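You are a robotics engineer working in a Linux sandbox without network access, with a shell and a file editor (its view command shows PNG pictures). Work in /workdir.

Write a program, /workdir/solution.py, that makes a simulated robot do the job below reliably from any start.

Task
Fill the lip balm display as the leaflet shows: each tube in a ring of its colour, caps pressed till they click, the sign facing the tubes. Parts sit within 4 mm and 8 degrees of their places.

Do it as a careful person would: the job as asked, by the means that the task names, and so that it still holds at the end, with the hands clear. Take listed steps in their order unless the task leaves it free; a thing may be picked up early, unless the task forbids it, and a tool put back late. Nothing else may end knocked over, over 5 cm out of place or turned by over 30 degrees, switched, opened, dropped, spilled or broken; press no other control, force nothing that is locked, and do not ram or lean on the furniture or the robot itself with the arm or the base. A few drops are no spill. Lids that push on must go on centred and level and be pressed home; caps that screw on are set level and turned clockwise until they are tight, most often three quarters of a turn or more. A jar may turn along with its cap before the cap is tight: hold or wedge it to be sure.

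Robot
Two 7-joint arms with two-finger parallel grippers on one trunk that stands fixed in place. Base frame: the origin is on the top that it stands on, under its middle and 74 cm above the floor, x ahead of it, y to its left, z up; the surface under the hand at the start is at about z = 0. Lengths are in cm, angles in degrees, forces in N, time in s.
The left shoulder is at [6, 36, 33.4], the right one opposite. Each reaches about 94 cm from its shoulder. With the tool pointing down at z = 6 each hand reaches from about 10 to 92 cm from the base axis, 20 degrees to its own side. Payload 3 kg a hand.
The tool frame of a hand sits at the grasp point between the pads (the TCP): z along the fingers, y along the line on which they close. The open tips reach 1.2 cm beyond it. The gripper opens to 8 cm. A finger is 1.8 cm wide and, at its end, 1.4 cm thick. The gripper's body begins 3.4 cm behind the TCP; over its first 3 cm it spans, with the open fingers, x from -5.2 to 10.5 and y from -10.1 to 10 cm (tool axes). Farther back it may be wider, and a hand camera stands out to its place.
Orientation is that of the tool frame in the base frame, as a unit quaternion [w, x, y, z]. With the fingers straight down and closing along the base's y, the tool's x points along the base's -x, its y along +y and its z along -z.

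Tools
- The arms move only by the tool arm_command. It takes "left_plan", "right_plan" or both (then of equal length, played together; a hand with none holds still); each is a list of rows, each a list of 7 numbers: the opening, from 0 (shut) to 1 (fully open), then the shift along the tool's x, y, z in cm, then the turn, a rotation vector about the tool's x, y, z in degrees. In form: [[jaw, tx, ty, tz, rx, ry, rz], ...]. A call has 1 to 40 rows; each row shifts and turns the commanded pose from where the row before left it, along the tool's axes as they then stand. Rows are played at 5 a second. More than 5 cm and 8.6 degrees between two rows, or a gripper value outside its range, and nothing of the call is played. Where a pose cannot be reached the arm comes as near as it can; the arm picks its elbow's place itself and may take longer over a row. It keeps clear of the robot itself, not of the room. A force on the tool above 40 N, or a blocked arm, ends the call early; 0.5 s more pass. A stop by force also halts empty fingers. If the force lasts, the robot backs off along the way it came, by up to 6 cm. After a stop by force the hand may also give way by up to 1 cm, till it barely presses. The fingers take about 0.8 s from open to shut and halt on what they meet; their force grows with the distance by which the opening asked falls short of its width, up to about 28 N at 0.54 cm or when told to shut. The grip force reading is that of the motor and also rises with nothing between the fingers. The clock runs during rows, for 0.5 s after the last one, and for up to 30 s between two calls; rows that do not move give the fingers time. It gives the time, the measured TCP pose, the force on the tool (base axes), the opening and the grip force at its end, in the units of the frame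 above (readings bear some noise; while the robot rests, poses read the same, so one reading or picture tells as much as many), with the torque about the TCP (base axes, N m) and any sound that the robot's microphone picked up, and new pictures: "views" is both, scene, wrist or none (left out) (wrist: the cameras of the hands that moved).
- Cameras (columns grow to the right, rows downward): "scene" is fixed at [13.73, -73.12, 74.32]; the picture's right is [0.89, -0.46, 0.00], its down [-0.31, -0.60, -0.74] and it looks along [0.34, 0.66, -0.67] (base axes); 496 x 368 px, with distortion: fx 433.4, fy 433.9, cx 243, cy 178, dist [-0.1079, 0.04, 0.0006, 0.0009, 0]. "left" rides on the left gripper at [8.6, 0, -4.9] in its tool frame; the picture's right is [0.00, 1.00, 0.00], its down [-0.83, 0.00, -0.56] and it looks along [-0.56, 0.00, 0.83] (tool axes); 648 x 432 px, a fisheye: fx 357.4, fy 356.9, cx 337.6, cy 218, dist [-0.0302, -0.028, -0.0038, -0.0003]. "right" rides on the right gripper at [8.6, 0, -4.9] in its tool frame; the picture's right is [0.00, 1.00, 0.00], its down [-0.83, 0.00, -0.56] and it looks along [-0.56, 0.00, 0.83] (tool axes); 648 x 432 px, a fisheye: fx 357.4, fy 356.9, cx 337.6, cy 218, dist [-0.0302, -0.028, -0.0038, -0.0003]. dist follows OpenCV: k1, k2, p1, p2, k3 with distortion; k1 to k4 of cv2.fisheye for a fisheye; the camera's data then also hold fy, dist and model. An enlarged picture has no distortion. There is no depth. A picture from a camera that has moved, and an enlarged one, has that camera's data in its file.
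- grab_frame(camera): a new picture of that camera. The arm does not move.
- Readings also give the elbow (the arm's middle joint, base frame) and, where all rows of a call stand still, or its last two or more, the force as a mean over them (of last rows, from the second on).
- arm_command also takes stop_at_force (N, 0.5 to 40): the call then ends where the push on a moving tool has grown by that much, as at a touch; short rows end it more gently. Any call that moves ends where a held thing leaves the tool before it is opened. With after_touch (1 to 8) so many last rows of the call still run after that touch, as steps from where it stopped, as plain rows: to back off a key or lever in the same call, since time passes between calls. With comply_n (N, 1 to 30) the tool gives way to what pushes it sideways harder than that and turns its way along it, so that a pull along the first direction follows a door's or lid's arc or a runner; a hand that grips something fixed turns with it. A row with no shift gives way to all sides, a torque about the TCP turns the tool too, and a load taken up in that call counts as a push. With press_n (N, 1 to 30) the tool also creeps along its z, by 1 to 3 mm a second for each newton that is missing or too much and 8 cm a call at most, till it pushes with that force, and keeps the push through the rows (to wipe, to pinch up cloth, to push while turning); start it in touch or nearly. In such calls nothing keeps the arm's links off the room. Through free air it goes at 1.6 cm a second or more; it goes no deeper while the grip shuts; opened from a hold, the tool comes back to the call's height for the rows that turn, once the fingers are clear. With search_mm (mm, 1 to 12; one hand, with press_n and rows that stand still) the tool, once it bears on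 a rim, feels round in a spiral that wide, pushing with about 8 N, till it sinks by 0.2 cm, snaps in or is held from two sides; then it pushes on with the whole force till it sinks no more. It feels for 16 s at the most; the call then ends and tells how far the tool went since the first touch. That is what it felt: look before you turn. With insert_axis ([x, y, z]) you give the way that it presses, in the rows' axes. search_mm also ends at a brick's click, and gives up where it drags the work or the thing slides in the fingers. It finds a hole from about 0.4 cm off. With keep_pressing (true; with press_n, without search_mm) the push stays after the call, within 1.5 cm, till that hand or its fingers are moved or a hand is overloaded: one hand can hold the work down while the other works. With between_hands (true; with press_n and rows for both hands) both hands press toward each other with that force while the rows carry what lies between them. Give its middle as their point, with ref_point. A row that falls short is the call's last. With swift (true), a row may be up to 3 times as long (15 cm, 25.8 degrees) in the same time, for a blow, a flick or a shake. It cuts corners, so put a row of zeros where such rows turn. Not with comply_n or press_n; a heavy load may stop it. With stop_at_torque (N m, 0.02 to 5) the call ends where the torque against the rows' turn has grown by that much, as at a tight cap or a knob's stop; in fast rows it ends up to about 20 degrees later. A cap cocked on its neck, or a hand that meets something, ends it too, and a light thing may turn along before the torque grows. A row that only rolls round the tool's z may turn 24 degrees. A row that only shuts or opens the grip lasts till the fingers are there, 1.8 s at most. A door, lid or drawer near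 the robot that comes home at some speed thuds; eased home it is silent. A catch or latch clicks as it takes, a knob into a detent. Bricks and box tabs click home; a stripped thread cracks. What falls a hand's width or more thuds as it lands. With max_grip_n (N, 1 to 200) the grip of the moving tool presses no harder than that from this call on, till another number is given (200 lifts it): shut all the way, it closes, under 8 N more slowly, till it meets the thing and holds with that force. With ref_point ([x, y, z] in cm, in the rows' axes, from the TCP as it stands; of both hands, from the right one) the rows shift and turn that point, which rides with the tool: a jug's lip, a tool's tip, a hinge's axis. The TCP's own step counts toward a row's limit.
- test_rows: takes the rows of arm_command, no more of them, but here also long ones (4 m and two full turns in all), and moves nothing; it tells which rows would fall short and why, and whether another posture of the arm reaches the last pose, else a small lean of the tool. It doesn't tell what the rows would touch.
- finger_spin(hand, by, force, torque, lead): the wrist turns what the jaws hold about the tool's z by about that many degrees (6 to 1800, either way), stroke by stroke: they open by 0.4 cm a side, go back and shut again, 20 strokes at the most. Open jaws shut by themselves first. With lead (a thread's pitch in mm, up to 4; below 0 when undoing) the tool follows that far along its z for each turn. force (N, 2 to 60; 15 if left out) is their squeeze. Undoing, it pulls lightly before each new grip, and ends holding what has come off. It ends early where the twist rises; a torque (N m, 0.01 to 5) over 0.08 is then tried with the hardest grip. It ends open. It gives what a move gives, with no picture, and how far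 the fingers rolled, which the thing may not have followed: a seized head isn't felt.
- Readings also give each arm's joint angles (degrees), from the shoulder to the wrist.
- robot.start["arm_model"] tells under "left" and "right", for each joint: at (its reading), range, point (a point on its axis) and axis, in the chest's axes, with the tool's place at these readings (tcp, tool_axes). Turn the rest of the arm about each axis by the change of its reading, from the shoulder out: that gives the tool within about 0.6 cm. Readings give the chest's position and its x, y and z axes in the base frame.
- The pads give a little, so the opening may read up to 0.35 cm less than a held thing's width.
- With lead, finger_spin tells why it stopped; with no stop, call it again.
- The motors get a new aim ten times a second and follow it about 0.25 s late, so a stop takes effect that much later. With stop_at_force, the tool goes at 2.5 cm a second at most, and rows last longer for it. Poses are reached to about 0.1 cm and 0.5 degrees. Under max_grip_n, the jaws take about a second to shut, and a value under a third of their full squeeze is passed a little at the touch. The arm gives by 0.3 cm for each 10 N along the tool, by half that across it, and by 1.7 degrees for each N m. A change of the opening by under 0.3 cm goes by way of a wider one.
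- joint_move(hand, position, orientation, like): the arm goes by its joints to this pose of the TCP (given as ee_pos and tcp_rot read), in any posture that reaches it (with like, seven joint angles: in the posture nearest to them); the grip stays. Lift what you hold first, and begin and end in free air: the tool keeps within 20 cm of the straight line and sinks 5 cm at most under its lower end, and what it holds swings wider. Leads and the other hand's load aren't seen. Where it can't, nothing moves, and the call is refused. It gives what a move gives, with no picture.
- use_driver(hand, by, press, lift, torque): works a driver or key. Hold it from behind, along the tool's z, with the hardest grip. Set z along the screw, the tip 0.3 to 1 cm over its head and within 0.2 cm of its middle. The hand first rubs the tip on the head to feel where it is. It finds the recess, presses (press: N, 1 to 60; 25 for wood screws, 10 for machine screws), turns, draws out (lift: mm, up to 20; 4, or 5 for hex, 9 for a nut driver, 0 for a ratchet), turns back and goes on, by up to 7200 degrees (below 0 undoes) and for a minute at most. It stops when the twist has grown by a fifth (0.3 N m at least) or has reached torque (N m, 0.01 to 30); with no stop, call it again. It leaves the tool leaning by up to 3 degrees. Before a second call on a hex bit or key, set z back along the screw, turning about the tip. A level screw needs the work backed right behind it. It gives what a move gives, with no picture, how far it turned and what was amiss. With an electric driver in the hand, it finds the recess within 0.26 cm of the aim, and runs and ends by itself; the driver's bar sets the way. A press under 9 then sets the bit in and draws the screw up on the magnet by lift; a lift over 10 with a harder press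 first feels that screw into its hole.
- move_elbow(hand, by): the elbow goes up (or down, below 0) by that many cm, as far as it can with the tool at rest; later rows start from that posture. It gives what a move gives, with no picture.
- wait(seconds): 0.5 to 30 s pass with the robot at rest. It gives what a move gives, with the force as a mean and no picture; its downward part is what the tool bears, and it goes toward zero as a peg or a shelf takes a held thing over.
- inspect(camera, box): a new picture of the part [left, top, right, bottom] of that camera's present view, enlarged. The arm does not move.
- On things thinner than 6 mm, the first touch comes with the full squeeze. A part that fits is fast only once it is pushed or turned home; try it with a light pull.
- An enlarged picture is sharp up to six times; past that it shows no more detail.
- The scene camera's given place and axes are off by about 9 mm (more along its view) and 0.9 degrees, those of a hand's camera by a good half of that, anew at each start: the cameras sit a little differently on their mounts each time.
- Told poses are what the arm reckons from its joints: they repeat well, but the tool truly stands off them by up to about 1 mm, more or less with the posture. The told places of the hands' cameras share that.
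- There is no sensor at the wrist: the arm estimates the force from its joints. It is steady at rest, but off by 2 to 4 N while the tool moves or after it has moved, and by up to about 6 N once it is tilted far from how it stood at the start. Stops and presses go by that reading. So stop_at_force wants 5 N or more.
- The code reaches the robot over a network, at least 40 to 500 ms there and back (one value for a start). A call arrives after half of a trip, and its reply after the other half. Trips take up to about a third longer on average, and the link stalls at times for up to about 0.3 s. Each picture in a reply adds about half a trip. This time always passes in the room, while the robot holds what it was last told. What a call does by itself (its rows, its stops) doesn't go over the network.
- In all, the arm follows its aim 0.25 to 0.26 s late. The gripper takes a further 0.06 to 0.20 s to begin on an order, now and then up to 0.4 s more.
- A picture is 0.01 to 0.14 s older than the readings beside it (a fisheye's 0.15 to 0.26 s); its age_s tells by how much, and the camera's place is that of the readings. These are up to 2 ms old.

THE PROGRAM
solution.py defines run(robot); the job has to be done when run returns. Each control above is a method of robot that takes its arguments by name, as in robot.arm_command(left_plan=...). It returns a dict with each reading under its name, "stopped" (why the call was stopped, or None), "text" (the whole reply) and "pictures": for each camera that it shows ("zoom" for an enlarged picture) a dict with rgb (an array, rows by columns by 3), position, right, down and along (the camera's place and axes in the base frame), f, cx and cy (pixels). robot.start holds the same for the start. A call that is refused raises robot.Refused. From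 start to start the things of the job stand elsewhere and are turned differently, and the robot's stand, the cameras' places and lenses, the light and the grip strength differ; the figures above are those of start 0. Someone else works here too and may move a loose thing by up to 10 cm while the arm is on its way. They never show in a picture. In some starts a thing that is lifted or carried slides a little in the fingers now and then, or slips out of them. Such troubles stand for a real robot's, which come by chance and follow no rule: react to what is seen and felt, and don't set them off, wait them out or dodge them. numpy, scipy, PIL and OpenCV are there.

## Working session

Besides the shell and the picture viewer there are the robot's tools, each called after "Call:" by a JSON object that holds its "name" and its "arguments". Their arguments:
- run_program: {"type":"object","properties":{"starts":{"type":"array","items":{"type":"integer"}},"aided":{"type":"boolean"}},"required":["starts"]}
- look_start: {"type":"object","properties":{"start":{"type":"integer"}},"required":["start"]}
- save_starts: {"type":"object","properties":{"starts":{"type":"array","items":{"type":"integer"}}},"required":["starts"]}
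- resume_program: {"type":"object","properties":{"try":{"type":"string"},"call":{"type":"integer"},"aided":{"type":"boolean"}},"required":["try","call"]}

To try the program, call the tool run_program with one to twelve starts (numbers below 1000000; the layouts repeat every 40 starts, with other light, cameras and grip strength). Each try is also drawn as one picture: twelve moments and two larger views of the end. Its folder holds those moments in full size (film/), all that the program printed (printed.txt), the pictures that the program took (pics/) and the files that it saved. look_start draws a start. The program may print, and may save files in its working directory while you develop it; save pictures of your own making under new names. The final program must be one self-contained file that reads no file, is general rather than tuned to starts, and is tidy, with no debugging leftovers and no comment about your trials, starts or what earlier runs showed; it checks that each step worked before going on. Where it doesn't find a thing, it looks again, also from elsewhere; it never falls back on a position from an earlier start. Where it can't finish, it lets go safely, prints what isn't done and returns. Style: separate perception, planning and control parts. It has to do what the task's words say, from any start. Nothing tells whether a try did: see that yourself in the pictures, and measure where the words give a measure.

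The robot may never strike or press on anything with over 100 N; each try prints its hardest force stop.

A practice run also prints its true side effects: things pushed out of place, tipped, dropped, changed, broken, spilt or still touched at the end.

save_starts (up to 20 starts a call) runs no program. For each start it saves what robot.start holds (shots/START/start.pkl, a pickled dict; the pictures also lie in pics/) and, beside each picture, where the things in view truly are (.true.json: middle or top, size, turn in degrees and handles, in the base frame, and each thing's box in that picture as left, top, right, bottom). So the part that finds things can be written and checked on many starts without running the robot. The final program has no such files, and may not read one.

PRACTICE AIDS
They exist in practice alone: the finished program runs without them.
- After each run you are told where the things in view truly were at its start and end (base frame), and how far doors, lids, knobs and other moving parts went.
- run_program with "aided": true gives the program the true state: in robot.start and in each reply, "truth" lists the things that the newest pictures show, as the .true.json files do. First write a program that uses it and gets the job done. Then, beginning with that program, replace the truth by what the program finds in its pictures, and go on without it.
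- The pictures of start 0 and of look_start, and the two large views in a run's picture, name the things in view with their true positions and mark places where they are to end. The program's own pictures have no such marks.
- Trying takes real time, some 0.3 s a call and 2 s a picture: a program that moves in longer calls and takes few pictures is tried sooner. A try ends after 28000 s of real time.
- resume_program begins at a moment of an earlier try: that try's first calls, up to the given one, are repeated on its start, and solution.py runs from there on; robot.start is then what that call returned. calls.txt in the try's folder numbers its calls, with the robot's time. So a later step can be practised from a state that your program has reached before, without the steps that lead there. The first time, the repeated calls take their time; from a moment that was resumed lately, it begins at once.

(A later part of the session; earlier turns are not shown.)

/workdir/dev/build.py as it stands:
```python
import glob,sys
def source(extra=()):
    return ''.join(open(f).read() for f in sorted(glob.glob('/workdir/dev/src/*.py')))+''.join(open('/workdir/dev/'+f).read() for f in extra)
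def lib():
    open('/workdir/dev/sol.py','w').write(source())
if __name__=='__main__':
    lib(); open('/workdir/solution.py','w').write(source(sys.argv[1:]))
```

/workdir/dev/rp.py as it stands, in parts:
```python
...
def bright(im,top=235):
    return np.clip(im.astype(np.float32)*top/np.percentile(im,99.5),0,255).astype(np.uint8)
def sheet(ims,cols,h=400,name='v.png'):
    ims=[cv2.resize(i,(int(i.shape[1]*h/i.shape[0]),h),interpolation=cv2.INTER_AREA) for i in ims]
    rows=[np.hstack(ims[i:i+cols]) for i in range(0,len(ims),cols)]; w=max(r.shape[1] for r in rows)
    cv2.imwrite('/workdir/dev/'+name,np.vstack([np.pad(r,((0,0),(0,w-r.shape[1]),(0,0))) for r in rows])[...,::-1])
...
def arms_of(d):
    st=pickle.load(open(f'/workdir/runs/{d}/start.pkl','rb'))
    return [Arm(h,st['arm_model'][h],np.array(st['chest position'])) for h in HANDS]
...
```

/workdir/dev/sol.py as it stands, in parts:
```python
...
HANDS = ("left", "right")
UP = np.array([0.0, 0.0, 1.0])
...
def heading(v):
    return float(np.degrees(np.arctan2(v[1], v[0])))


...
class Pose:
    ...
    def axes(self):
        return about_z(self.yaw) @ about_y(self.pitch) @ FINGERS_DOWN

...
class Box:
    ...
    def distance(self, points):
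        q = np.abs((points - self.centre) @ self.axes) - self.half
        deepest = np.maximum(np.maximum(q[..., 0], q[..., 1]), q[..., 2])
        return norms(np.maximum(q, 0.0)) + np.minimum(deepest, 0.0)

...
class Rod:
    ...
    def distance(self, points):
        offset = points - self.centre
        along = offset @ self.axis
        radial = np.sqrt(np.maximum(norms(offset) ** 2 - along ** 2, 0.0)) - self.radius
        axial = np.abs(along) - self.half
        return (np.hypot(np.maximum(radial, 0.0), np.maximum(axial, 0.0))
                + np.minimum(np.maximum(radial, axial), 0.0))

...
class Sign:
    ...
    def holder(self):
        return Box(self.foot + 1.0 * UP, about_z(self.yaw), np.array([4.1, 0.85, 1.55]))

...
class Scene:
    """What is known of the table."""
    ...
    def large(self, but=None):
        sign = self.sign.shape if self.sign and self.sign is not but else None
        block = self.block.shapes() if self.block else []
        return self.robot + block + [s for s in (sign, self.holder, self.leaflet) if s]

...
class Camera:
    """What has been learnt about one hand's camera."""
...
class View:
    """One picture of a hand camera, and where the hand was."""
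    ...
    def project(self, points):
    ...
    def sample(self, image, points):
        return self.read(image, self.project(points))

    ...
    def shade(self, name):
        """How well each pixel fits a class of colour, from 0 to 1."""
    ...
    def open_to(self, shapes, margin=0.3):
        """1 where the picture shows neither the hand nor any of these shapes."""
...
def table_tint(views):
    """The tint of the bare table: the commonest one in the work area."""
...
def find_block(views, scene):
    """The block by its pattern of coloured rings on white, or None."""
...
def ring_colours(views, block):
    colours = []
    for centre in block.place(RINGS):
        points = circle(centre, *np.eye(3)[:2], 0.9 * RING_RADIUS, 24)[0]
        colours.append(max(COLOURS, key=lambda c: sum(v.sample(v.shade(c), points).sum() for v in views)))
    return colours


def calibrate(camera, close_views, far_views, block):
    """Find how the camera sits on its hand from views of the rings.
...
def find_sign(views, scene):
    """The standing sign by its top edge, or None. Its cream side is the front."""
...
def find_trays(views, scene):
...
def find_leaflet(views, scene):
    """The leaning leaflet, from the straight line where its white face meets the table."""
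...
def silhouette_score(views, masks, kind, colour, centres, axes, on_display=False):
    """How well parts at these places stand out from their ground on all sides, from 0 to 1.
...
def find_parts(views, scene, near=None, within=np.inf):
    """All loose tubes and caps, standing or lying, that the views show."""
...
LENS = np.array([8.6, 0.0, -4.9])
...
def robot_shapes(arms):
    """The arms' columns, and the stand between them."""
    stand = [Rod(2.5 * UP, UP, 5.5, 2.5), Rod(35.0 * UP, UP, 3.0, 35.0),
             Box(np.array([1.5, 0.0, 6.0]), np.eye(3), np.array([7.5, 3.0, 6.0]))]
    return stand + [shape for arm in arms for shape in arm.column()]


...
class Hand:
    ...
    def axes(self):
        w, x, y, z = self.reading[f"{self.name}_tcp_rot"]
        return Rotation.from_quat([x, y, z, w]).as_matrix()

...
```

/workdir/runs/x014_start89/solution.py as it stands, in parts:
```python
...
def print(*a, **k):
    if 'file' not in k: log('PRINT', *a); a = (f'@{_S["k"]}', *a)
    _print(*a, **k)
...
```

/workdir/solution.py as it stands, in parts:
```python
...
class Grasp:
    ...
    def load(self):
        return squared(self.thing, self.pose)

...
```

Call:
{"name": "run_program", "arguments": {"starts": [300,301,302,303,304,305,306,307,308,309], "aided": false}}

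```text
start 300: the program ran to its end; ended at 789 s after 473 calls; force stops 0; side effects: none; picture: runs/030_start300/film.png
truly, at the start (base frame, cm): display block middle [35.3, 0.7, 2.3], turned -90.0 degrees; orange lip balm middle [47.4, 0.8, 3.0], turned 115.0 degrees; purple lip balm middle [22.4, -9.2, 3.0], turned 44.0 degrees; purple lip balm middle [50.7, -24.5, 3.0], turned -63.0 degrees; orange lip balm middle [51.0, -20.8, 3.0], turned -107.0 degrees; green lip balm middle [30.9, -14.4, 3.0], turned -30.0 degrees; orange lip balm middle [15.6, -26.2, 3.0], turned 120.0 degrees; green lip balm middle [49.8, -40.8, 3.0], turned 64.0 degrees; lip balm sign middle [42.4, 29.3, 6.5], turned -92.0 degrees; lip balm cap middle [49.5, 19.0, 1.1], turned -178.0 degrees; lip balm cap middle [37.8, 21.0, 1.6], turned -73.0 degrees; lip balm cap middle [24.8, -1.2, 1.1], turned 124.0 degrees; lip balm cap middle [26.0, 26.8, 1.6], turned -48.0 degrees; lip balm cap middle [25.9, 36.2, 1.6], turned 132.0 degrees; lip balm cap middle [18.7, 5.5, 1.1], turned -5.0 degrees; lip balm cap middle [42.8, 15.3, 1.1], turned 43.0 degrees
truly, at the end (base frame, cm): display block middle [35.3, 0.7, 2.3], turned -90.0 degrees; orange lip balm middle [36.3, 7.6, 6.0], turned 105.0 degrees; purple lip balm middle [36.3, 3.0, 6.0], turned 74.0 degrees; purple lip balm middle [36.3, -1.6, 6.0], turned -3.0 degrees; orange lip balm middle [36.3, -6.3, 6.0], turned 173.0 degrees; green lip balm middle [31.1, -4.0, 4.2], turned -109.0 degrees; orange lip balm middle [31.1, 0.7, 4.2], turned 70.0 degrees; green lip balm middle [31.1, 5.3, 4.2], turned -156.0 degrees; lip balm sign middle [40.6, 0.8, 9.0], turned -90.0 degrees; lip balm cap middle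 [36.3, 3.0, 8.7], turned 122.0 degrees; lip balm cap middle [31.1, 5.3, 6.9], turned -23.0 degrees; lip balm cap middle [36.3, -6.3, 8.7], turned 44.0 degrees; lip balm cap middle [31.1, 0.7, 6.9], turned -58.0 degrees; lip balm cap middle [31.1, -4.0, 6.9], turned -39.0 degrees; lip balm cap middle [36.3, -1.6, 8.7], turned -65.0 degrees; lip balm cap middle [36.3, 7.6, 8.7], turned 53.0 degrees
The display is filled.

start 301: the program ran to its end; ended at 902 s after 470 calls; force stops 0; side effects: none; picture: runs/030_start301/film.png
truly, at the start (base frame, cm): display block middle [32.6, -1.4, 2.3], turned 88.0 degrees; orange lip balm middle [20.9, -9.8, 3.0], turned -38.0 degrees; purple lip balm middle [26.9, -17.6, 3.0], turned -61.0 degrees; purple lip balm middle [20.7, -1.6, 3.0], turned -59.0 degrees; orange lip balm middle [51.1, -33.6, 3.0], turned 32.0 degrees; green lip balm middle [50.6, -28.3, 3.0], turned 14.0 degrees; orange lip balm middle [40.9, -14.8, 3.0], turned 139.0 degrees; green lip balm middle [23.2, -34.7, 3.0], turned 7.0 degrees; lip balm sign middle [43.5, 23.5, 6.5], turned -90.0 degrees; lip balm cap middle [45.3, 11.2, 1.1], turned -54.0 degrees; lip balm cap middle [24.9, 36.6, 1.1], turned -174.0 degrees; lip balm cap middle [49.7, 27.2, 1.1], turned 89.0 degrees; lip balm cap middle [51.3, -1.7, 1.1], turned -154.0 degrees; lip balm cap middle [40.4, 17.4, 1.6], turned -4.0 degrees; lip balm cap middle [22.3, 13.7, 1.1], turned -112.0 degrees; lip balm cap middle [11.1, 4.8, 1.1], turned -86.0 degrees
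truly, at the end (base frame, cm): display block middle [32.6, -1.4, 2.3], turned 88.0 degrees; orange lip balm middle [36.8, -1.6, 4.2], turned 90.0 degrees; purple lip balm middle [31.8, 1.0, 6.0], turned -74.0 degrees; purple lip balm middle [31.6, -3.7, 6.0], turned -31.0 degrees; orange lip balm middle [31.9, 5.6, 6.0], turned 159.0 degrees; green lip balm middle [36.7, -6.2, 4.2], turned -19.0 degrees; orange lip balm middle [31.4, -8.2, 6.0], turned 136.0 degrees; green lip balm middle [37.0, 3.0, 4.2], turned -25.0 degrees; lip balm sign middle [27.3, -1.3, 9.0], turned 88.0 degrees; lip balm cap middle [31.8, 1.0, 8.7], turned -36.0 degrees; lip balm cap middle [36.7, -6.2, 6.9], turned 164.0 degrees; lip balm cap middle [31.9, 5.6, 8.7], turned 17.0 degrees; lip balm cap middle [31.4, -8.2, 8.7], turned 144.0 degrees; lip balm cap middle [37.0, 3.0, 6.9], turned -156.0 degrees; lip balm cap middle [31.6, -3.7, 8.7], turned -174.0 degrees; lip balm cap middle [36.8, -1.6, 6.9], turned -99.0 degrees
The display is filled.

start 302: the program ran to its end; ended at 1040 s after 620 calls; force stops 0; side effects: none; picture: runs/030_start302/film.png
truly, at the start (base frame, cm): display block middle [38.1, -10.3, 2.3], turned 2.0 degrees; orange lip balm middle [47.8, -52.5, 3.0], turned -58.0 degrees; purple lip balm middle [20.5, -26.3, 3.0], turned 89.0 degrees; purple lip balm middle [19.9, -18.6, 3.0], turned -140.0 degrees; orange lip balm middle [39.9, -44.2, 3.5], turned 93.0 degrees; green lip balm middle [24.7, -17.5, 3.0], turned -61.0 degrees; orange lip balm middle [34.6, -26.4, 3.0], turned -92.0 degrees; green lip balm middle [48.9, -34.2, 3.0], turned 1.0 degrees; lip balm sign middle [44.0, 19.3, 6.5], turned -85.0 degrees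; lip balm cap middle [38.3, 25.4, 1.6], turned -177.0 degrees; lip balm cap middle [22.4, 24.4, 1.1], turned -44.0 degrees; lip balm cap middle [28.7, 22.3, 1.6], turned -98.0 degrees; lip balm cap middle [24.3, 33.3, 1.1], turned -117.0 degrees; lip balm cap middle [55.4, 1.2, 1.1], turned -98.0 degrees; lip balm cap middle [37.7, 20.4, 1.6], turned 163.0 degrees; lip balm cap middle [40.1, 1.6, 1.1], turned -85.0 degrees
truly, at the end (base frame, cm): display block middle [38.1, -10.3, 2.3], turned 2.0 degrees; orange lip balm middle [31.1, -9.5, 6.0], turned 13.0 degrees; purple lip balm middle [40.4, -9.3, 6.0], turned 81.0 degrees; purple lip balm middle [35.8, -9.3, 6.0], turned -158.0 degrees; orange lip balm middle [45.0, -9.1, 6.0], turned 104.0 degrees; green lip balm middle [33.6, -14.6, 4.2], turned 1.0 degrees; orange lip balm middle [38.2, -14.5, 4.2], turned -69.0 degrees; green lip balm middle [42.8, -14.4, 4.2], turned 72.0 degrees; lip balm sign middle [38.0, -4.9, 9.0], turned 2.0 degrees; lip balm cap middle [38.2, -14.5, 6.9], turned 154.0 degrees; lip balm cap middle [45.0, -9.1, 8.7], turned -161.0 degrees; lip balm cap middle [33.6, -14.6, 6.9], turned -176.0 degrees; lip balm cap middle [42.8, -14.4, 6.9], turned -154.0 degrees; lip balm cap middle [35.8, -9.3, 8.7], turned 166.0 degrees; lip balm cap middle [40.4, -9.3, 8.7], turned -166.0 degrees; lip balm cap middle [31.1, -9.5, 8.7], turned -94.0 degrees
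the white cap slipped from the fingers
the cap's top was in doubt
the left arm fell short
The display is filled.

start 303: the program ran to its end; ended at 753 s after 484 calls; force stops 0; side effects: none; picture: runs/030_start303/film.png
truly, at the start (base frame, cm): display block middle [22.1, -12.4, 2.3], turned -91.0 degrees; orange lip balm middle [50.4, -20.8, 3.0], turned 100.0 degrees; purple lip balm middle [37.6, -27.3, 3.0], turned 147.0 degrees; purple lip balm middle [25.5, -26.7, 3.0], turned 27.0 degrees; orange lip balm middle [45.5, -26.3, 3.0], turned 133.0 degrees; green lip balm middle [20.9, -37.7, 3.0], turned 75.0 degrees; orange lip balm middle [50.5, -35.0, 3.0], turned -158.0 degrees; green lip balm middle [38.6, -33.0, 3.5], turned 135.0 degrees; lip balm sign middle [43.5, 18.5, 6.5], turned -90.0 degrees; lip balm cap middle [40.2, 30.2, 1.1], turned -86.0 degrees; lip balm cap middle [51.4, 20.2, 1.1], turned 127.0 degrees; lip balm cap middle [43.0, -12.8, 1.1], turned 171.0 degrees; lip balm cap middle [22.6, 18.9, 1.1], turned 31.0 degrees; lip balm cap middle [24.2, 1.2, 1.1], turned 61.0 degrees; lip balm cap middle [38.4, 11.7, 1.6], turned -32.0 degrees; lip balm cap middle [50.1, 15.4, 1.1], turned 67.0 degrees
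truly, at the end (base frame, cm): display block middle [22.1, -12.4, 2.3], turned -91.0 degrees; orange lip balm middle [23.2, -5.6, 6.0], turned 19.0 degrees; purple lip balm middle [23.1, -10.2, 6.0], turned 146.0 degrees; purple lip balm middle [23.0, -14.7, 6.0], turned 16.0 degrees; orange lip balm middle [23.0, -19.4, 6.0], turned 112.0 degrees; green lip balm middle [17.8, -17.0, 4.2], turned 64.0 degrees; orange lip balm middle [17.9, -12.4, 4.2], turned -9.0 degrees; green lip balm middle [17.9, -7.8, 4.2], turned 64.0 degrees; lip balm sign middle [27.7, -12.6, 9.0], turned -90.0 degrees; lip balm cap middle [17.9, -12.4, 6.9], turned -106.0 degrees; lip balm cap middle [23.1, -10.2, 8.7], turned 176.0 degrees; lip balm cap middle [23.2, -5.6, 8.7], turned 161.0 degrees; lip balm cap middle [17.9, -7.8, 6.9], turned 53.0 degrees; lip balm cap middle [23.0, -19.4, 8.7], turned 50.0 degrees; lip balm cap middle [17.8, -17.0, 6.9], turned -173.0 degrees; lip balm cap middle [23.0, -14.7, 8.7], turned 127.0 degrees
The display is filled.

start 304: the program ran to its end; ended at 1137 s after 556 calls; force stops 0; side effects: none; picture: runs/030_start304/film.png
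truly, at the start (base frame, cm): display block middle [34.1, 7.2, 2.3], turned -133.0 degrees; orange lip balm middle [22.4, -26.5, 3.5], turned 27.0 degrees; purple lip balm middle [40.7, -28.8, 3.5], turned 159.0 degrees; purple lip balm middle [46.3, -20.2, 3.0], turned 38.0 degrees; orange lip balm middle [37.0, -36.3, 3.0], turned -168.0 degrees; green lip balm middle [12.5, -14.9, 3.0], turned -62.0 degrees; orange lip balm middle [27.6, -19.7, 3.5], turned -14.0 degrees; green lip balm middle [14.7, -9.1, 3.0], turned -146.0 degrees; lip balm sign middle [37.9, 32.1, 6.5], turned -93.0 degrees; lip balm cap middle [23.7, 28.4, 1.6], turned 52.0 degrees; lip balm cap middle [12.3, 10.1, 1.1], turned 125.0 degrees; lip balm cap middle [33.4, 34.0, 1.6], turned 94.0 degrees; lip balm cap middle [19.9, -7.9, 1.1], turned -11.0 degrees; lip balm cap middle [26.4, 45.9, 1.1], turned -44.0 degrees; lip balm cap middle [21.4, 37.8, 1.6], turned -160.0 degrees; lip balm cap middle [45.5, 38.6, 1.1], turned 33.0 degrees
truly, at the end (base frame, cm): display block middle [34.1, 7.2, 2.3], turned -133.0 degrees; orange lip balm middle [31.0, 10.1, 4.2], turned -87.0 degrees; purple lip balm middle [33.3, 4.9, 6.0], turned -175.0 degrees; purple lip balm middle [36.4, 8.2, 6.0], turned 105.0 degrees; orange lip balm middle [30.1, 1.5, 6.0], turned -121.0 degrees; green lip balm middle [27.9, 6.8, 4.2], turned 6.0 degrees; orange lip balm middle [39.5, 11.6, 6.0], turned 33.0 degrees; green lip balm middle [34.2, 13.5, 4.2], turned -99.0 degrees; lip balm sign middle [38.1, 3.6, 9.0], turned -133.0 degrees; lip balm cap middle [30.1, 1.5, 8.7], turned 29.0 degrees; lip balm cap middle [33.3, 4.9, 8.7], turned 132.0 degrees; lip balm cap middle [27.9, 6.8, 6.9], turned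 -156.0 degrees; lip balm cap middle [36.4, 8.2, 8.7], turned -104.0 degrees; lip balm cap middle [34.2, 13.5, 6.9], turned -47.0 degrees; lip balm cap middle [31.0, 10.1, 6.9], turned 157.0 degrees; lip balm cap middle [39.5, 11.6, 8.7], turned 120.0 degrees
no white cap is in sight and in reach
The display is filled.

start 305: the program ran to its end; ended at 2911 s after 1574 calls; force stops 0; side effects: none; picture: runs/030_start305/film.png
truly, at the start (base frame, cm): display block middle [33.3, 2.0, 2.3], turned -9.0 degrees; orange lip balm middle [41.5, -13.1, 3.0], turned 18.0 degrees; purple lip balm middle [36.2, -14.9, 3.0], turned 139.0 degrees; purple lip balm middle [20.4, -25.6, 3.0], turned 19.0 degrees; orange lip balm middle [27.4, -17.0, 3.0], turned 7.0 degrees; green lip balm middle [41.6, -24.3, 3.5], turned 3.0 degrees; orange lip balm middle [39.9, -35.0, 3.5], turned -87.0 degrees; green lip balm middle [23.4, -30.5, 3.0], turned 89.0 degrees; lip balm sign middle [43.5, 27.6, 6.5], turned -90.0 degrees; lip balm cap middle [52.2, 8.9, 1.1], turned -107.0 degrees; lip balm cap middle [23.1, 20.5, 0.8], turned -87.0 degrees; lip balm cap middle [56.8, 11.2, 1.1], turned -1.0 degrees; lip balm cap middle [28.8, -12.7, 1.1], turned 93.0 degrees; lip balm cap middle [40.6, 13.8, 1.1], turned -44.0 degrees; lip balm cap middle [21.1, 29.0, 1.1], turned -19.0 degrees; lip balm cap middle [32.7, 35.9, 1.6], turned -92.0 degrees
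truly, at the end (base frame, cm): display block middle [33.3, 2.0, 2.3], turned -9.0 degrees; orange lip balm middle [26.7, 4.2, 6.0], turned 58.0 degrees; purple lip balm middle [31.2, 3.4, 6.0], turned -179.0 degrees; purple lip balm middle [35.8, 2.6, 6.0], turned -10.0 degrees; orange lip balm middle [40.3, 1.9, 6.0], turned 67.0 degrees; green lip balm middle [28.1, -1.3, 4.2], turned 4.0 degrees; orange lip balm middle [32.6, -2.1, 4.2], turned -56.0 degrees; green lip balm middle [37.2, -2.8, 4.2], turned 119.0 degrees; lip balm sign middle [34.2, 7.5, 9.0], turned -9.0 degrees; lip balm cap middle [52.2, 8.9, 1.1], turned -107.0 degrees; lip balm cap middle [28.1, -1.3, 6.9], turned -30.0 degrees; lip balm cap middle [32.6, -2.1, 6.9], turned -61.0 degrees; lip balm cap middle [26.7, 4.2, 8.7], turned 102.0 degrees; lip balm cap middle [31.2, 3.4, 8.7], turned -93.0 degrees; lip balm cap middle [35.8, 2.6, 8.7], turned -18.0 degrees; lip balm cap middle [40.3, 1.9, 8.7], turned -62.0 degrees
the fingers missed the white cap
the fingers missed the white cap
the white cap is no longer as it was seen
no white cap is in sight and in reach
no white cap is in sight and in reach
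the white cap is no longer as it was seen
no white cap is in sight and in reach
no white cap is in sight and in reach
no white cap is in sight and in reach
the fingers missed the white cap
no white cap is in sight and in reach
no white cap is in sight and in reach
the white cap is no longer as it was seen
the white cap is no longer as it was seen
no white cap is in sight and in reach
no white cap is in sight and in reach
Not done: the cap for ring 7

start 306: the program ran to its end; ended at 907 s after 530 calls; force stops 0; side effects: none; picture: runs/030_start306/film.png
truly, at the start (base frame, cm): display block middle [41.5, -6.2, 2.3], turned 67.0 degrees; orange lip balm middle [42.0, -28.1, 3.0], turned -85.0 degrees; purple lip balm middle [41.7, -41.8, 3.5], turned -74.0 degrees; purple lip balm middle [18.6, -13.2, 3.0], turned 23.0 degrees; orange lip balm middle [22.1, -23.8, 3.0], turned 68.0 degrees; green lip balm middle [51.0, -49.2, 3.0], turned -40.0 degrees; orange lip balm middle [38.5, -25.4, 3.0], turned 71.0 degrees; green lip balm middle [48.2, -26.3, 3.0], turned 31.0 degrees; lip balm sign middle [43.5, 18.2, 6.5], turned -92.0 degrees; lip balm cap middle [46.2, 17.2, 1.6], turned 149.0 degrees; lip balm cap middle [33.2, 27.2, 1.6], turned -124.0 degrees; lip balm cap middle [27.5, -20.8, 1.1], turned -120.0 degrees; lip balm cap middle [46.2, 25.4, 1.6], turned -91.0 degrees; lip balm cap middle [24.8, 25.5, 1.1], turned 10.0 degrees; lip balm cap middle [40.5, 21.2, 1.6], turned -174.0 degrees; lip balm cap middle [21.0, 9.1, 1.1], turned -95.0 degrees
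truly, at the end (base frame, cm): display block middle [41.5, -6.2, 2.3], turned 67.0 degrees; orange lip balm middle [38.0, -12.2, 6.0], turned -107.0 degrees; purple lip balm middle [39.7, -8.0, 6.0], turned -26.0 degrees; purple lip balm middle [41.5, -3.7, 6.0], turned 71.0 degrees; orange lip balm middle [45.4, -7.9, 4.2], turned 155.0 degrees; green lip balm middle [43.6, -12.1, 4.2], turned -73.0 degrees; orange lip balm middle [43.3, 0.6, 6.0], turned 109.0 degrees; green lip balm middle [47.2, -3.6, 4.2], turned 149.0 degrees; lip balm sign middle [36.6, -4.1, 9.0], turned 67.0 degrees; lip balm cap middle [43.3, 0.6, 8.7], turned -144.0 degrees; lip balm cap middle [41.5, -3.7, 8.7], turned -146.0 degrees; lip balm cap middle [39.7, -8.0, 8.7], turned -102.0 degrees; lip balm cap middle [47.2, -3.6, 6.9], turned -54.0 degrees; lip balm cap middle [45.4, -7.9, 6.9], turned -13.0 degrees; lip balm cap middle [43.6, -12.1, 6.9], turned -60.0 degrees; lip balm cap middle [38.0, -12.2, 8.7], turned -138.0 degrees
the cap's top was in doubt
The display is filled.

start 307: the program ran to its end; ended at 810 s after 475 calls; force stops 0; side effects: none; picture: runs/030_start307/film.png
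truly, at the start (base frame, cm): display block middle [33.2, 5.1, 2.3], turned -91.0 degrees; orange lip balm middle [47.0, 1.1, 3.0], turned 72.0 degrees; purple lip balm middle [45.4, 11.0, 3.0], turned 163.0 degrees; purple lip balm middle [47.0, -6.3, 3.0], turned -34.0 degrees; orange lip balm middle [42.5, -37.3, 3.0], turned 82.0 degrees; green lip balm middle [25.0, -30.6, 3.5], turned -30.0 degrees; orange lip balm middle [23.0, -6.3, 3.0], turned -173.0 degrees; green lip balm middle [49.1, -29.0, 3.0], turned 86.0 degrees; lip balm sign middle [43.5, 33.5, 6.5], turned -90.0 degrees; lip balm cap middle [51.2, 29.5, 1.1], turned 18.0 degrees; lip balm cap middle [14.2, 25.2, 1.1], turned -136.0 degrees; lip balm cap middle [41.3, 45.0, 1.1], turned 3.0 degrees; lip balm cap middle [36.7, 32.9, 1.6], turned -120.0 degrees; lip balm cap middle [48.8, 18.7, 1.1], turned -178.0 degrees; lip balm cap middle [21.6, -1.0, 1.1], turned -6.0 degrees; lip balm cap middle [22.1, 26.9, 1.1], turned -18.0 degrees
truly, at the end (base frame, cm): display block middle [33.2, 5.1, 2.3], turned -91.0 degrees; orange lip balm middle [34.3, 12.0, 6.0], turned 121.0 degrees; purple lip balm middle [34.2, 7.4, 6.0], turned 152.0 degrees; purple lip balm middle [34.1, 2.8, 6.0], turned 6.0 degrees; orange lip balm middle [29.0, 5.2, 4.2], turned -139.0 degrees; green lip balm middle [28.9, 0.6, 4.2], turned -92.0 degrees; orange lip balm middle [34.0, -1.8, 6.0], turned -164.0 degrees; green lip balm middle [29.1, 9.8, 4.2], turned -125.0 degrees; lip balm sign middle [38.6, 5.1, 9.0], turned -91.0 degrees; lip balm cap middle [34.1, 2.8, 8.7], turned 96.0 degrees; lip balm cap middle [28.9, 0.6, 6.9], turned -87.0 degrees; lip balm cap middle [29.0, 5.2, 6.9], turned 162.0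 degrees; lip balm cap middle [34.0, -1.8, 8.7], turned 148.0 degrees; lip balm cap middle [34.3, 12.0, 8.7], turned -149.0 degrees; lip balm cap middle [34.2, 7.4, 8.7], turned -47.0 degrees; lip balm cap middle [29.1, 9.8, 6.9], turned 1.0 degrees
The display is filled.

start 308: the program ran to its end; ended at 766 s after 482 calls; force stops 0; side effects: none; picture: runs/030_start308/film.png
truly, at the start (base frame, cm): display block middle [39.9, -4.9, 2.3], turned 44.0 degrees; orange lip balm middle [22.4, -12.6, 3.0], turned 20.0 degrees; purple lip balm middle [50.4, -40.3, 3.0], turned -147.0 degrees; purple lip balm middle [30.5, -34.7, 3.5], turned 122.0 degrees; orange lip balm middle [48.1, -22.6, 3.0], turned 14.0 degrees; green lip balm middle [38.2, -36.6, 3.5], turned -4.0 degrees; orange lip balm middle [24.2, -5.6, 3.0], turned -73.0 degrees; green lip balm middle [45.0, -35.6, 3.5], turned -73.0 degrees; lip balm sign middle [43.5, 28.5, 6.5], turned -90.0 degrees; lip balm cap middle [51.4, 23.8, 1.1], turned 72.0 degrees; lip balm cap middle [23.6, -0.4, 1.1], turned 153.0 degrees; lip balm cap middle [19.0, 17.4, 1.1], turned 26.0 degrees; lip balm cap middle [21.9, 29.1, 1.1], turned -75.0 degrees; lip balm cap middle [37.3, 43.0, 1.1], turned 150.0 degrees; lip balm cap middle [23.3, 22.6, 1.1], turned 164.0 degrees; lip balm cap middle [51.2, 31.9, 1.1], turned -105.0 degrees
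truly, at the end (base frame, cm): display block middle [39.9, -4.9, 2.3], turned 44.0 degrees; orange lip balm middle [42.7, -7.9, 4.2], turned 94.0 degrees; purple lip balm middle [37.5, -5.8, 6.0], turned -72.0 degrees; purple lip balm middle [40.8, -2.5, 6.0], turned -174.0 degrees; orange lip balm middle [34.2, -9.0, 6.0], turned 48.0 degrees; green lip balm middle [46.0, -4.6, 4.2], turned 80.0 degrees; orange lip balm middle [44.1, 0.7, 6.0], turned -99.0 degrees; green lip balm middle [39.5, -11.1, 4.2], turned -168.0 degrees; lip balm sign middle [35.9, -0.9, 9.0], turned 44.0 degrees; lip balm cap middle [34.2, -9.0, 8.7], turned 137.0 degrees; lip balm cap middle [40.8, -2.5, 8.7], turned 128.0 degrees; lip balm cap middle [44.1, 0.7, 8.7], turned 0.0 degrees; lip balm cap middle [46.0, -4.6, 6.9], turned -50.0 degrees; lip balm cap middle [39.5, -11.1, 6.9], turned 155.0 degrees; lip balm cap middle [42.7, -7.9, 6.9], turned 78.0 degrees; lip balm cap middle [37.5, -5.8, 8.7], turned -30.0 degrees
The display is filled.

start 309: the program ran to its end; ended at 780 s after 487 calls; force stops 0; side effects: none; picture: runs/030_start309/film.png
truly, at the start (base frame, cm): display block middle [35.1, -4.9, 2.3], turned -99.0 degrees; orange lip balm middle [42.5, -42.8, 3.5], turned -73.0 degrees; purple lip balm middle [30.8, -19.5, 3.0], turned -176.0 degrees; purple lip balm middle [31.7, -24.3, 3.0], turned 14.0 degrees; orange lip balm middle [41.5, -22.8, 3.0], turned 38.0 degrees; green lip balm middle [48.8, -27.0, 3.0], turned -60.0 degrees; orange lip balm middle [31.0, -43.3, 3.5], turned 51.0 degrees; green lip balm middle [23.8, -20.1, 3.0], turned -143.0 degrees; lip balm sign middle [43.5, 23.5, 6.5], turned -90.0 degrees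; lip balm cap middle [37.2, 31.3, 1.6], turned 177.0 degrees; lip balm cap middle [50.1, 24.7, 1.1], turned -81.0 degrees; lip balm cap middle [21.8, 32.1, 1.1], turned 148.0 degrees; lip balm cap middle [24.2, -2.9, 1.1], turned 166.0 degrees; lip balm cap middle [51.0, 14.9, 1.1], turned 28.0 degrees; lip balm cap middle [31.6, 35.5, 1.1], turned -146.0 degrees; lip balm cap middle [23.9, 1.5, 1.1], turned -10.0 degrees
truly, at the end (base frame, cm): display block middle [35.1, -4.9, 2.3], turned -99.0 degrees; orange lip balm middle [35.0, -11.9, 6.0], turned -22.0 degrees; purple lip balm middle [36.5, -2.9, 6.0], turned -165.0 degrees; purple lip balm middle [35.7, -7.4, 6.0], turned 25.0 degrees; orange lip balm middle [37.1, 1.7, 6.0], turned 49.0 degrees; green lip balm middle [31.6, 0.2, 4.2], turned 82.0 degrees; orange lip balm middle [31.0, -4.3, 4.2], turned -116.0 degrees; green lip balm middle [30.2, -8.8, 4.2], turned 148.0 degrees; lip balm sign middle [40.6, -5.7, 9.0], turned -99.0 degrees; lip balm cap middle [31.6, 0.2, 6.9], turned 128.0 degrees; lip balm cap middle [35.0, -11.9, 8.7], turned 151.0 degrees; lip balm cap middle [30.2, -8.8, 6.9], turned 168.0 degrees; lip balm cap middle [36.5, -2.9, 8.7], turned 106.0 degrees; lip balm cap middle [37.1, 1.7, 8.7], turned -31.0 degrees; lip balm cap middle [31.0, -4.3, 6.9], turned -134.0 degrees; lip balm cap middle [35.7, -7.4, 8.7], turned 32.0 degrees
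the white cap is no longer as it was seen
The display is filled.
```

```bash
cd /workdir/dev; cmp ../solution.py bak/solution_030.py && echo same; python - <<'E'
import glob,json,numpy as np
fs=sorted(glob.glob('/workdir/runs/030_start305/pics/*.json'))
print(len(fs))
for f in fs:
    p=json.load(open(f)); n=f.split('/')[-1][:-5]
    pos,al=np.array(p['position']),np.array(p['along'])
    if pos[2]<17 and 'zoom' in n:
        t=pos+al*(1.2-pos[2])/al[2]; print(n,t.round(1)[:2],end=' | ')
E
```

```text
same
463
093_zoom [ 41.4 -13.8] | 105_zoom [26.7  4.5] | 1175_zoom [ 42.8 -36.8] | 1180_zoom [ 43.1 -36.9] | 1185_zoom [ 43.1 -36.8] | 1198_zoom [ 47.5 -37.1] | 124_zoom [ 36.1 -14. ] | 136_zoom [31.4  3. ] | 1410_zoom [ 42.7 -36.6] | 1414_zoom [ 43.1 -37. ] | 1417_zoom [ 43.4 -36.6] | 1425_zoom [ 39.9 -38.3] | 1438_zoom [ 43.7 -25.8] | 1441_zoom [ 43.7 -25.8] | 1444_zoom [ 44.  -25.8] | 1453_zoom [ 40.3 -28.5] | 150_zoom [ 20. -26.] | 163_zoom [33.6  1.5] | 169_zoom [32.5  0.8] | 177_zoom [ 27.6 -16.2] | 189_zoom [40.6  1.3] | 203_zoom [29.8 -9.5] | 215_zoom [26.3  2.1] | 231_zoom [40.5 17.2] | 243_zoom [29.7  2.1] | 258_zoom [20.9 29. ] | 263_zoom [20.9 28.9] | 268_zoom [23.7 24.4] | 279_zoom [33.5  6.5] | 298_zoom [32.8 33.1] | 310_zoom [38.   5.8] | 327_zoom [ 41.5 -23.9] | 339_zoom [28.1 -0.7] | 345_zoom [27.9 -2.1] | 354_zoom [ 39.7 -35.4] | 365_zoom [32.5 -2.6] | 372_zoom [32.8 -1.3] | 381_zoom [ 21.7 -32.2] | 391_zoom [ 35.5 -12.2] | 393_zoom [36.7 -5.2] | 399_zoom [36.7 -5.2] | 405_zoom [36.2 -8. ] | 411_zoom [22.9 20.7] | 414_zoom [22.9 20.5] | 419_zoom [23.2 20.5] | 430_zoom [19.8 17.9] | 499_zoom [22.8 20.8] | 503_zoom [22.7 20.8] | 508_zoom [22.7 20.9] | 524_zoom [19.1 18.3] | 604_zoom [22.2 21.1] | 610_zoom [22.5 21.3] | 615_zoom [22.5 21.3] | 628_zoom [18.5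 21. ] | 634_zoom [19.4 21.1] | 655_zoom [ 45.7 -15.9] | 661_zoom [ 45.8 -16.5] | 664_zoom [ 45.8 -15.9] | 674_zoom [ 50.4 -17.1] | 679_zoom [ 50.5 -17.2] | 703_zoom [21.6 -9.9] | 714_zoom [27.2 -3.8] | 722_zoom [26.5 -5.6] | 733_zoom [56.7 15.6] | 739_zoom [56.7 13. ] | 761_zoom [ 43.2 -15.4] | 772_zoom [31.7 -2.7] | 784_zoom [ 43.1 -26.2] | 787_zoom [ 44.4 -25.6] | 790_zoom [ 43.6 -26.4] | 795_zoom [ 45.2 -23.3] | 941_zoom [ 42.5 -37.3] | 944_zoom [ 43.1 -37. ] | 947_zoom [ 43.2 -37. ] | 956_zoom [ 47.8 -37. ] | 
```

View /workdir/runs/030_start305/film.png

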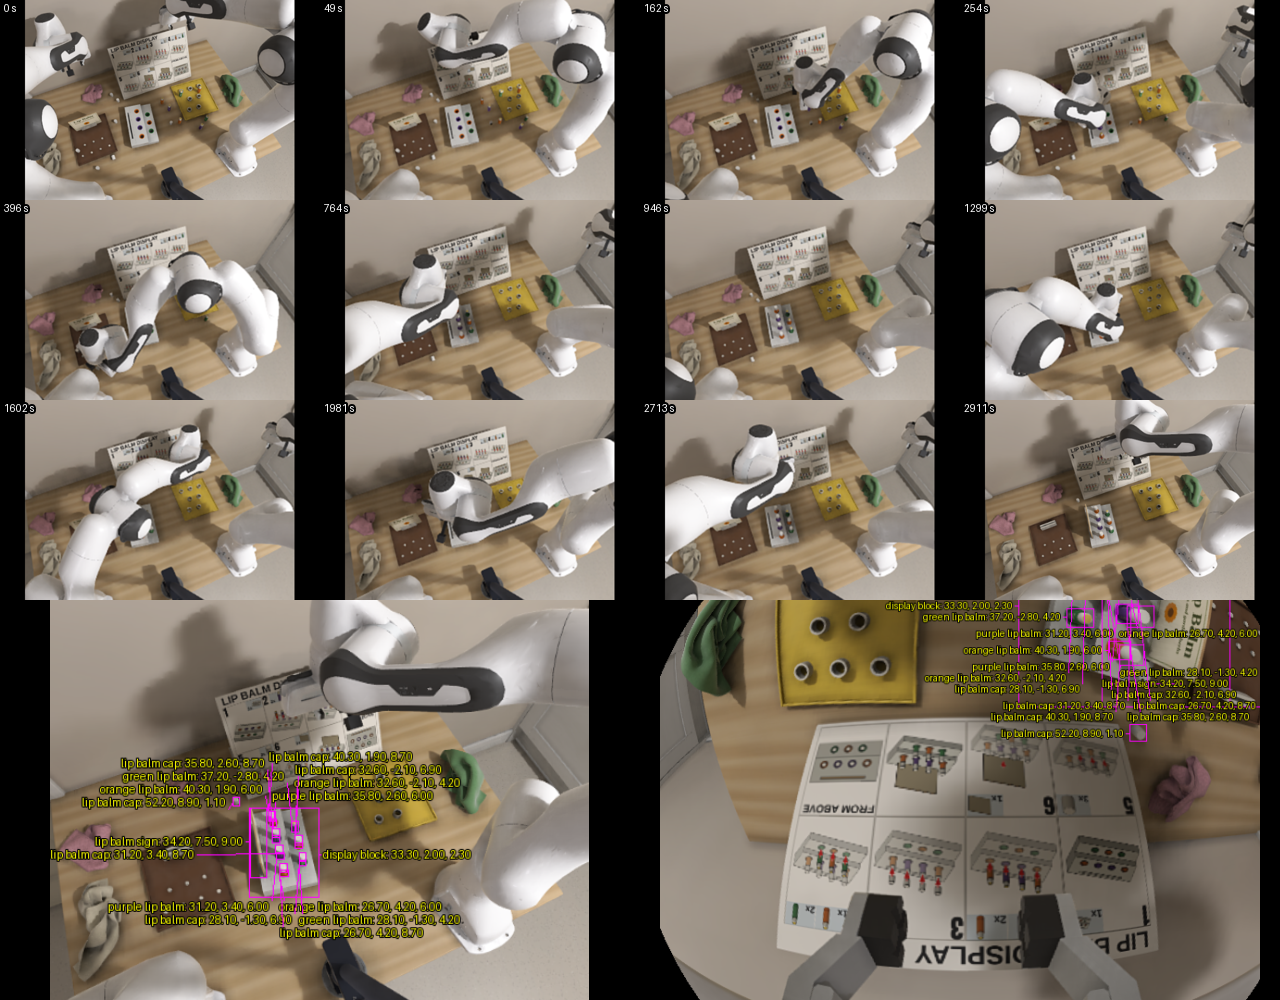

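```bash
cd /workdir/dev; export OMP_NUM_THREADS=1; grep -nE "find_parts|find_leaflet|calibrate" ../runs/024_start265/log.txt | head -5 | cut -c1-420; grep -E "^pick" ../runs/024_start265/log.txt | grep cap | cut -c1-130
cat > plain.py <<'E'
"""Views from an unaided run's png/json pictures."""
from rp import *
import json
from PIL import Image
CAM=np.array([[0,1,0],[-0.83,0,-0.56],[-0.56,0,0.83]],float).T
CAM=np.linalg.svd(CAM)[0]@np.linalg.svd(CAM)[2]
def load_run(d,cams):
    out=[]; last=None
    fs=sorted((f for f in glob.glob(f'/workdir/runs/{d}/pics/*.json') if '/000_' not in f),key=lambda f:int(f.split('/')[-1].split('_')[0]))
    return fs
def view_of(f,cams,hand=None,gap=8.0):
    p={k:(np.array(x) if isinstance(x,list) else x) for k,x in json.load(open(f)).items()}; p['rgb']=np.array(Image.open(f[:-4]+'png').convert('RGB'))
    hand=hand or f.split('_')[-1][:-5]
    A=np.array([p[k] for k in ('right','down','along')]).T; u,_,w=np.linalg.svd(A); T=u@w@CAM.T
    v=View(p,cams[hand],p['position']-T@LENS,T,gap); v.hand=hand; v.n=int(f.split('/')[-1].split('_')[0]); return v
def known(d,any_recorded='029_start287'):
    cams={h:Camera() for h in HANDS}; fs=load_run(d,cams)
    V=[view_of(f,cams) for f in fs[:12]]; sc=Scene(robot_shapes(arms_of(any_recorded)))
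    for h in HANDS: cams[h].table_tint=table_tint([v for v in V if v.hand==h])
    sc.block=find_block(V,sc)
    for k,h in enumerate((V[-1].hand,V[0].hand)):
        sc.block,sup=calibrate(cams[h],[view_of(f,cams,h) for f in fs[12+4*k:16+4*k]],[v for v in V if v.hand==h],sc.block)
    sc.colours=ring_colours(V,sc.block); sc.sign=find_sign(V,sc); sc.holder=sc.sign.holder(); sc.leaflet=find_leaflet(V,sc); sc.trays=find_trays(V,sc)
    return cams,fs,V,sc
def show(parts): return ' '.join(f"{p.colour[0]}{'' if p.upright else 'L'}({p.centre[0]:.1f},{p.centre[1]:.1f}){p.score:.2f}" for p in parts)
E
cat > t305.py <<'E'
from plain import *
cams,fs,V,sc=known('030_start305')
print(sc.block,sc.leaflet.centre,sc.leaflet.half,heading(sc.leaflet.axes[:,1])-90, 'foot',sc.leaflet.centre-sc.leaflet.axes@(sc.leaflet.half*[1,0,1]))
print(show(find_parts(V,sc)))
c=np.array([52.2,8.9,1.05]); print('dist to leaflet',sc.leaflet.distance(c))
ims=[]
for v in V:
    m=v.open_to(sc.large()); px=v.project(c).astype(int)
    if 30<px[0]<618 and 30<px[1]<402:
        s=silhouette_score([v],[m],'cap','white',c[None],UP[None]); print(v.n,v.eye.round(0),v.sample(m,c[None]),s)
        cr=lambda im:im[px[1]-30:px[1]+30,px[0]-30:px[0]+30]
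        ims+= [np.vstack([cr(bright(v.picture['rgb'])),cr(np.dstack([(v.shade('white')*255).astype(np.uint8)]*2+[(m*255).astype(np.uint8)]))])]
sheet(ims,8,400)
E
python t305.py
```

```text
42:    calibrate [ 0.63  0.31 -0.36 -0.11 -0.58 -0.18] [33.36  2.06 -0.07] -9.52 sup 1.00
53:    calibrate [-0.13 -0.64 -0.11 -0.22 -0.24 -0.52] [33.26  2.1   0.11] -9.42 sup 1.00
58:    find_parts w(56.8,11.3)0.90 w(40.5,13.8)0.84 o(27.4,-16.9)0.82 o(41.5,-13.1)0.80 w(32.5,36.0)0.78 w(52.1,8.9)0.87 wL(23.0,20.5)0.78 o(39.9,-35.0)0.76 w(28.7,-12.7)0.68 w(21.0,28.9)0.57 g(41.5,-24.3)0.57 p(36.1,-14.9)0.66 p(20.4,-25.6)0.59 g(23.4,-30.5)0.50 gL(34.6,-49.5)0.33 wL(39.6,47.0)0.23 gL(28.0,-48.4)0.24 wL(9.5,60.0)0.20 w(42.8,47.6)0.21
73:    find_parts o(41.4,-13.1)0.63 pL(36.0,-15.3)0.56 w(42.0,-11.8)0.28
114:    find_parts o(27.2,-16.9)0.94 g(41.4,-24.4)0.69 w(28.4,-12.7)0.75 o(28.6,-16.0)0.51 p(36.0,-14.8)0.47
pick @165 left white cap [ 28.68 -12.68   1.05] pose [ 28.68 -12.68   1.7 ] 250 0.0 gap 3.2 cost 0.2
pick @191 left white cap [40.54 13.83  1.05] pose [40.54 13.83  1.7 ] 270 0.0 gap 3.2 cost 0.6
pick @217 left white cap [56.83 11.29  1.05] pose [56.8  11.33  1.7 ] 300 -10.0 gap 3.2 cost 1.5
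pick @244 right white cap [52.11  8.93  1.05] pose [52.11  8.98  1.7 ] 90 10.0 gap 3.2 cost 1.7
pick @360 right white cap [20.96 28.93  1.05] pose [21.01 28.84  1.74] 120 -20.0 gap 3.2 cost 3.8
pick @391 right white cap [32.54 35.96  1.55] pose [32.54 35.86  2.48] 90 -20.0 gap 3.2 cost 4.8
pick @429 right white cap [23.   20.46  0.97] pose [22.8  20.45  1.47] -175 0.0 gap 3.2 cost 5.6
pick @468 left white cap [ 39.96 -14.     0.82] pose [ 40.25 -14.24   1.7 ] -40 35.0 gap 3.2 cost 0.9
pick @497 left white cap [ 34.35 -14.07   1.05] pose [ 34.35 -14.07   1.7 ] 240 0.0 gap 3.2 cost 0.1
Block(origin=array([33.28,  2.13,  0.03]), yaw=np.float64(-9.247228077418207)) [ 64.42 -13.5   10.23] [ 7.   23.38 15.  ] -1.0 foot [ 51.41 -13.27   0.  ]
wL(23.0,20.5)0.80 w(28.7,-12.8)0.76 o(27.4,-17.1)0.77 o(41.5,-13.2)0.73 o(39.9,-35.0)0.75 w(32.5,36.0)0.75 w(56.8,11.3)0.78 w(40.6,13.9)0.79 p(36.1,-14.9)0.66 w(20.9,28.9)0.58 p(20.3,-25.6)0.60 g(23.3,-30.5)0.50 g(41.5,-24.3)0.48 gL(35.2,-49.9)0.33 gL(28.0,-48.7)0.27 wL(39.5,47.1)0.22 gL(42.1,-53.1)0.23
dist to leaflet 0.11351839939468267
7 [53. 14. 38.] [0.] [0.]
9 [38. 14. 38.] [0.] [0.]
14 [24. 42. 38.] [0.] [0.]
17 [38. 42. 38.] [0.] [0.]
31 [ 24. -14.  38.] [0.] [0.]
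33 [ 38. -14.  38.] [0.] [0.]
36 [ 53. -14.  38.] [0.] [0.]
```

View /workdir/dev/v.png

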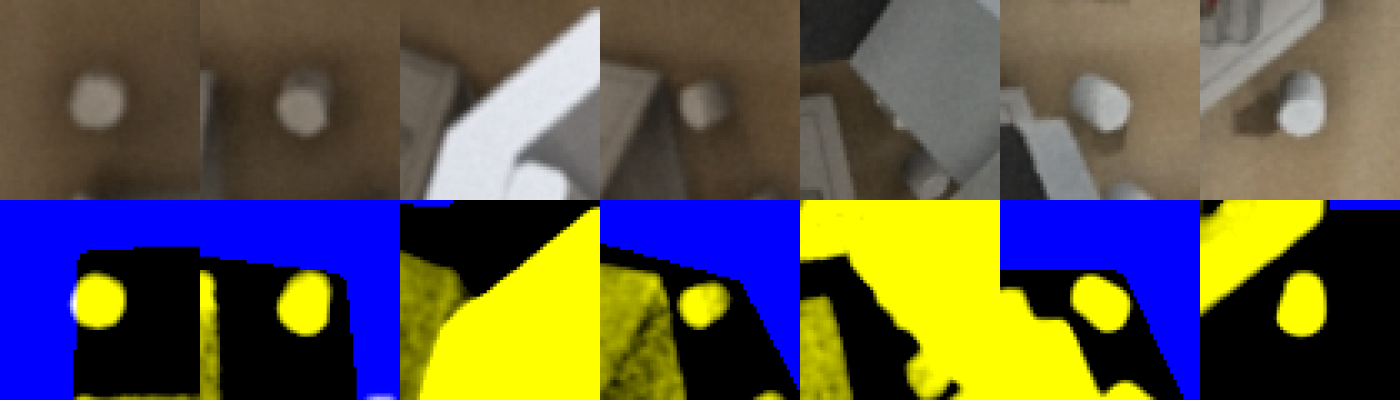

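```bash
cd /workdir/dev; export OMP_NUM_THREADS=1; cat > tleaf.py <<'E'
from plain import *
import os
def cases():
    if os.path.exists('leaf_cases.pkl'): return pickle.load(open('leaf_cases.pkl','rb'))
    out=[]
    for path in sorted(glob.glob('/workdir/runs/02[0-9]_start*/p025.pkl')):
        d=path.split('/')[3]
        try: V=[pic(d,k) for k in range(12)]
        except Exception as e: continue
        t=[t for v in V for t in (v.truth or []) if 'leaflet' in t['name']]
        if t: out.append((d,t[0]))
    pickle.dump(out,open('leaf_cases.pkl','wb')); return out
if __name__=='__main__':
    C=cases(); print(len(C),C[0][1]); print({tuple(np.round(t['size'],1)) for _,t in C if 'size' in t}); print(len({int(d.split('start')[1])%40 for d,_ in C}))
    for d,t in C:
        s=pic(d,25).state['scene'].leaflet
        if s is None: print(d,None); continue
        y=s.axes[:,1]; m=(s.centre-np.array(t['centre']))@y
        print(d[-3:],'%.1f %.1f'%(m-s.half[1],m+s.half[1]),end=' | ')
E
python tleaf.py
```

```text
8 {'name': 'display leaflet', 'centre': [64.0, -10.5, 13.3], 'size': [42.0, 19.3, 26.5], 'yaw': -90.0, 'tilt': 0, 'foot_top_z': [0.0, 26.5]}
{(np.float64(42.0), np.float64(19.3), np.float64(26.5))}
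8
211 -21.6 20.9 | 221 -21.7 21.3 | 223 -22.3 21.4 | 241 -22.1 21.4 | 242 -21.9 21.6 | 250 -22.1 21.4 | 287 -21.5 22.0 | 293 -21.9 21.4 | 
```

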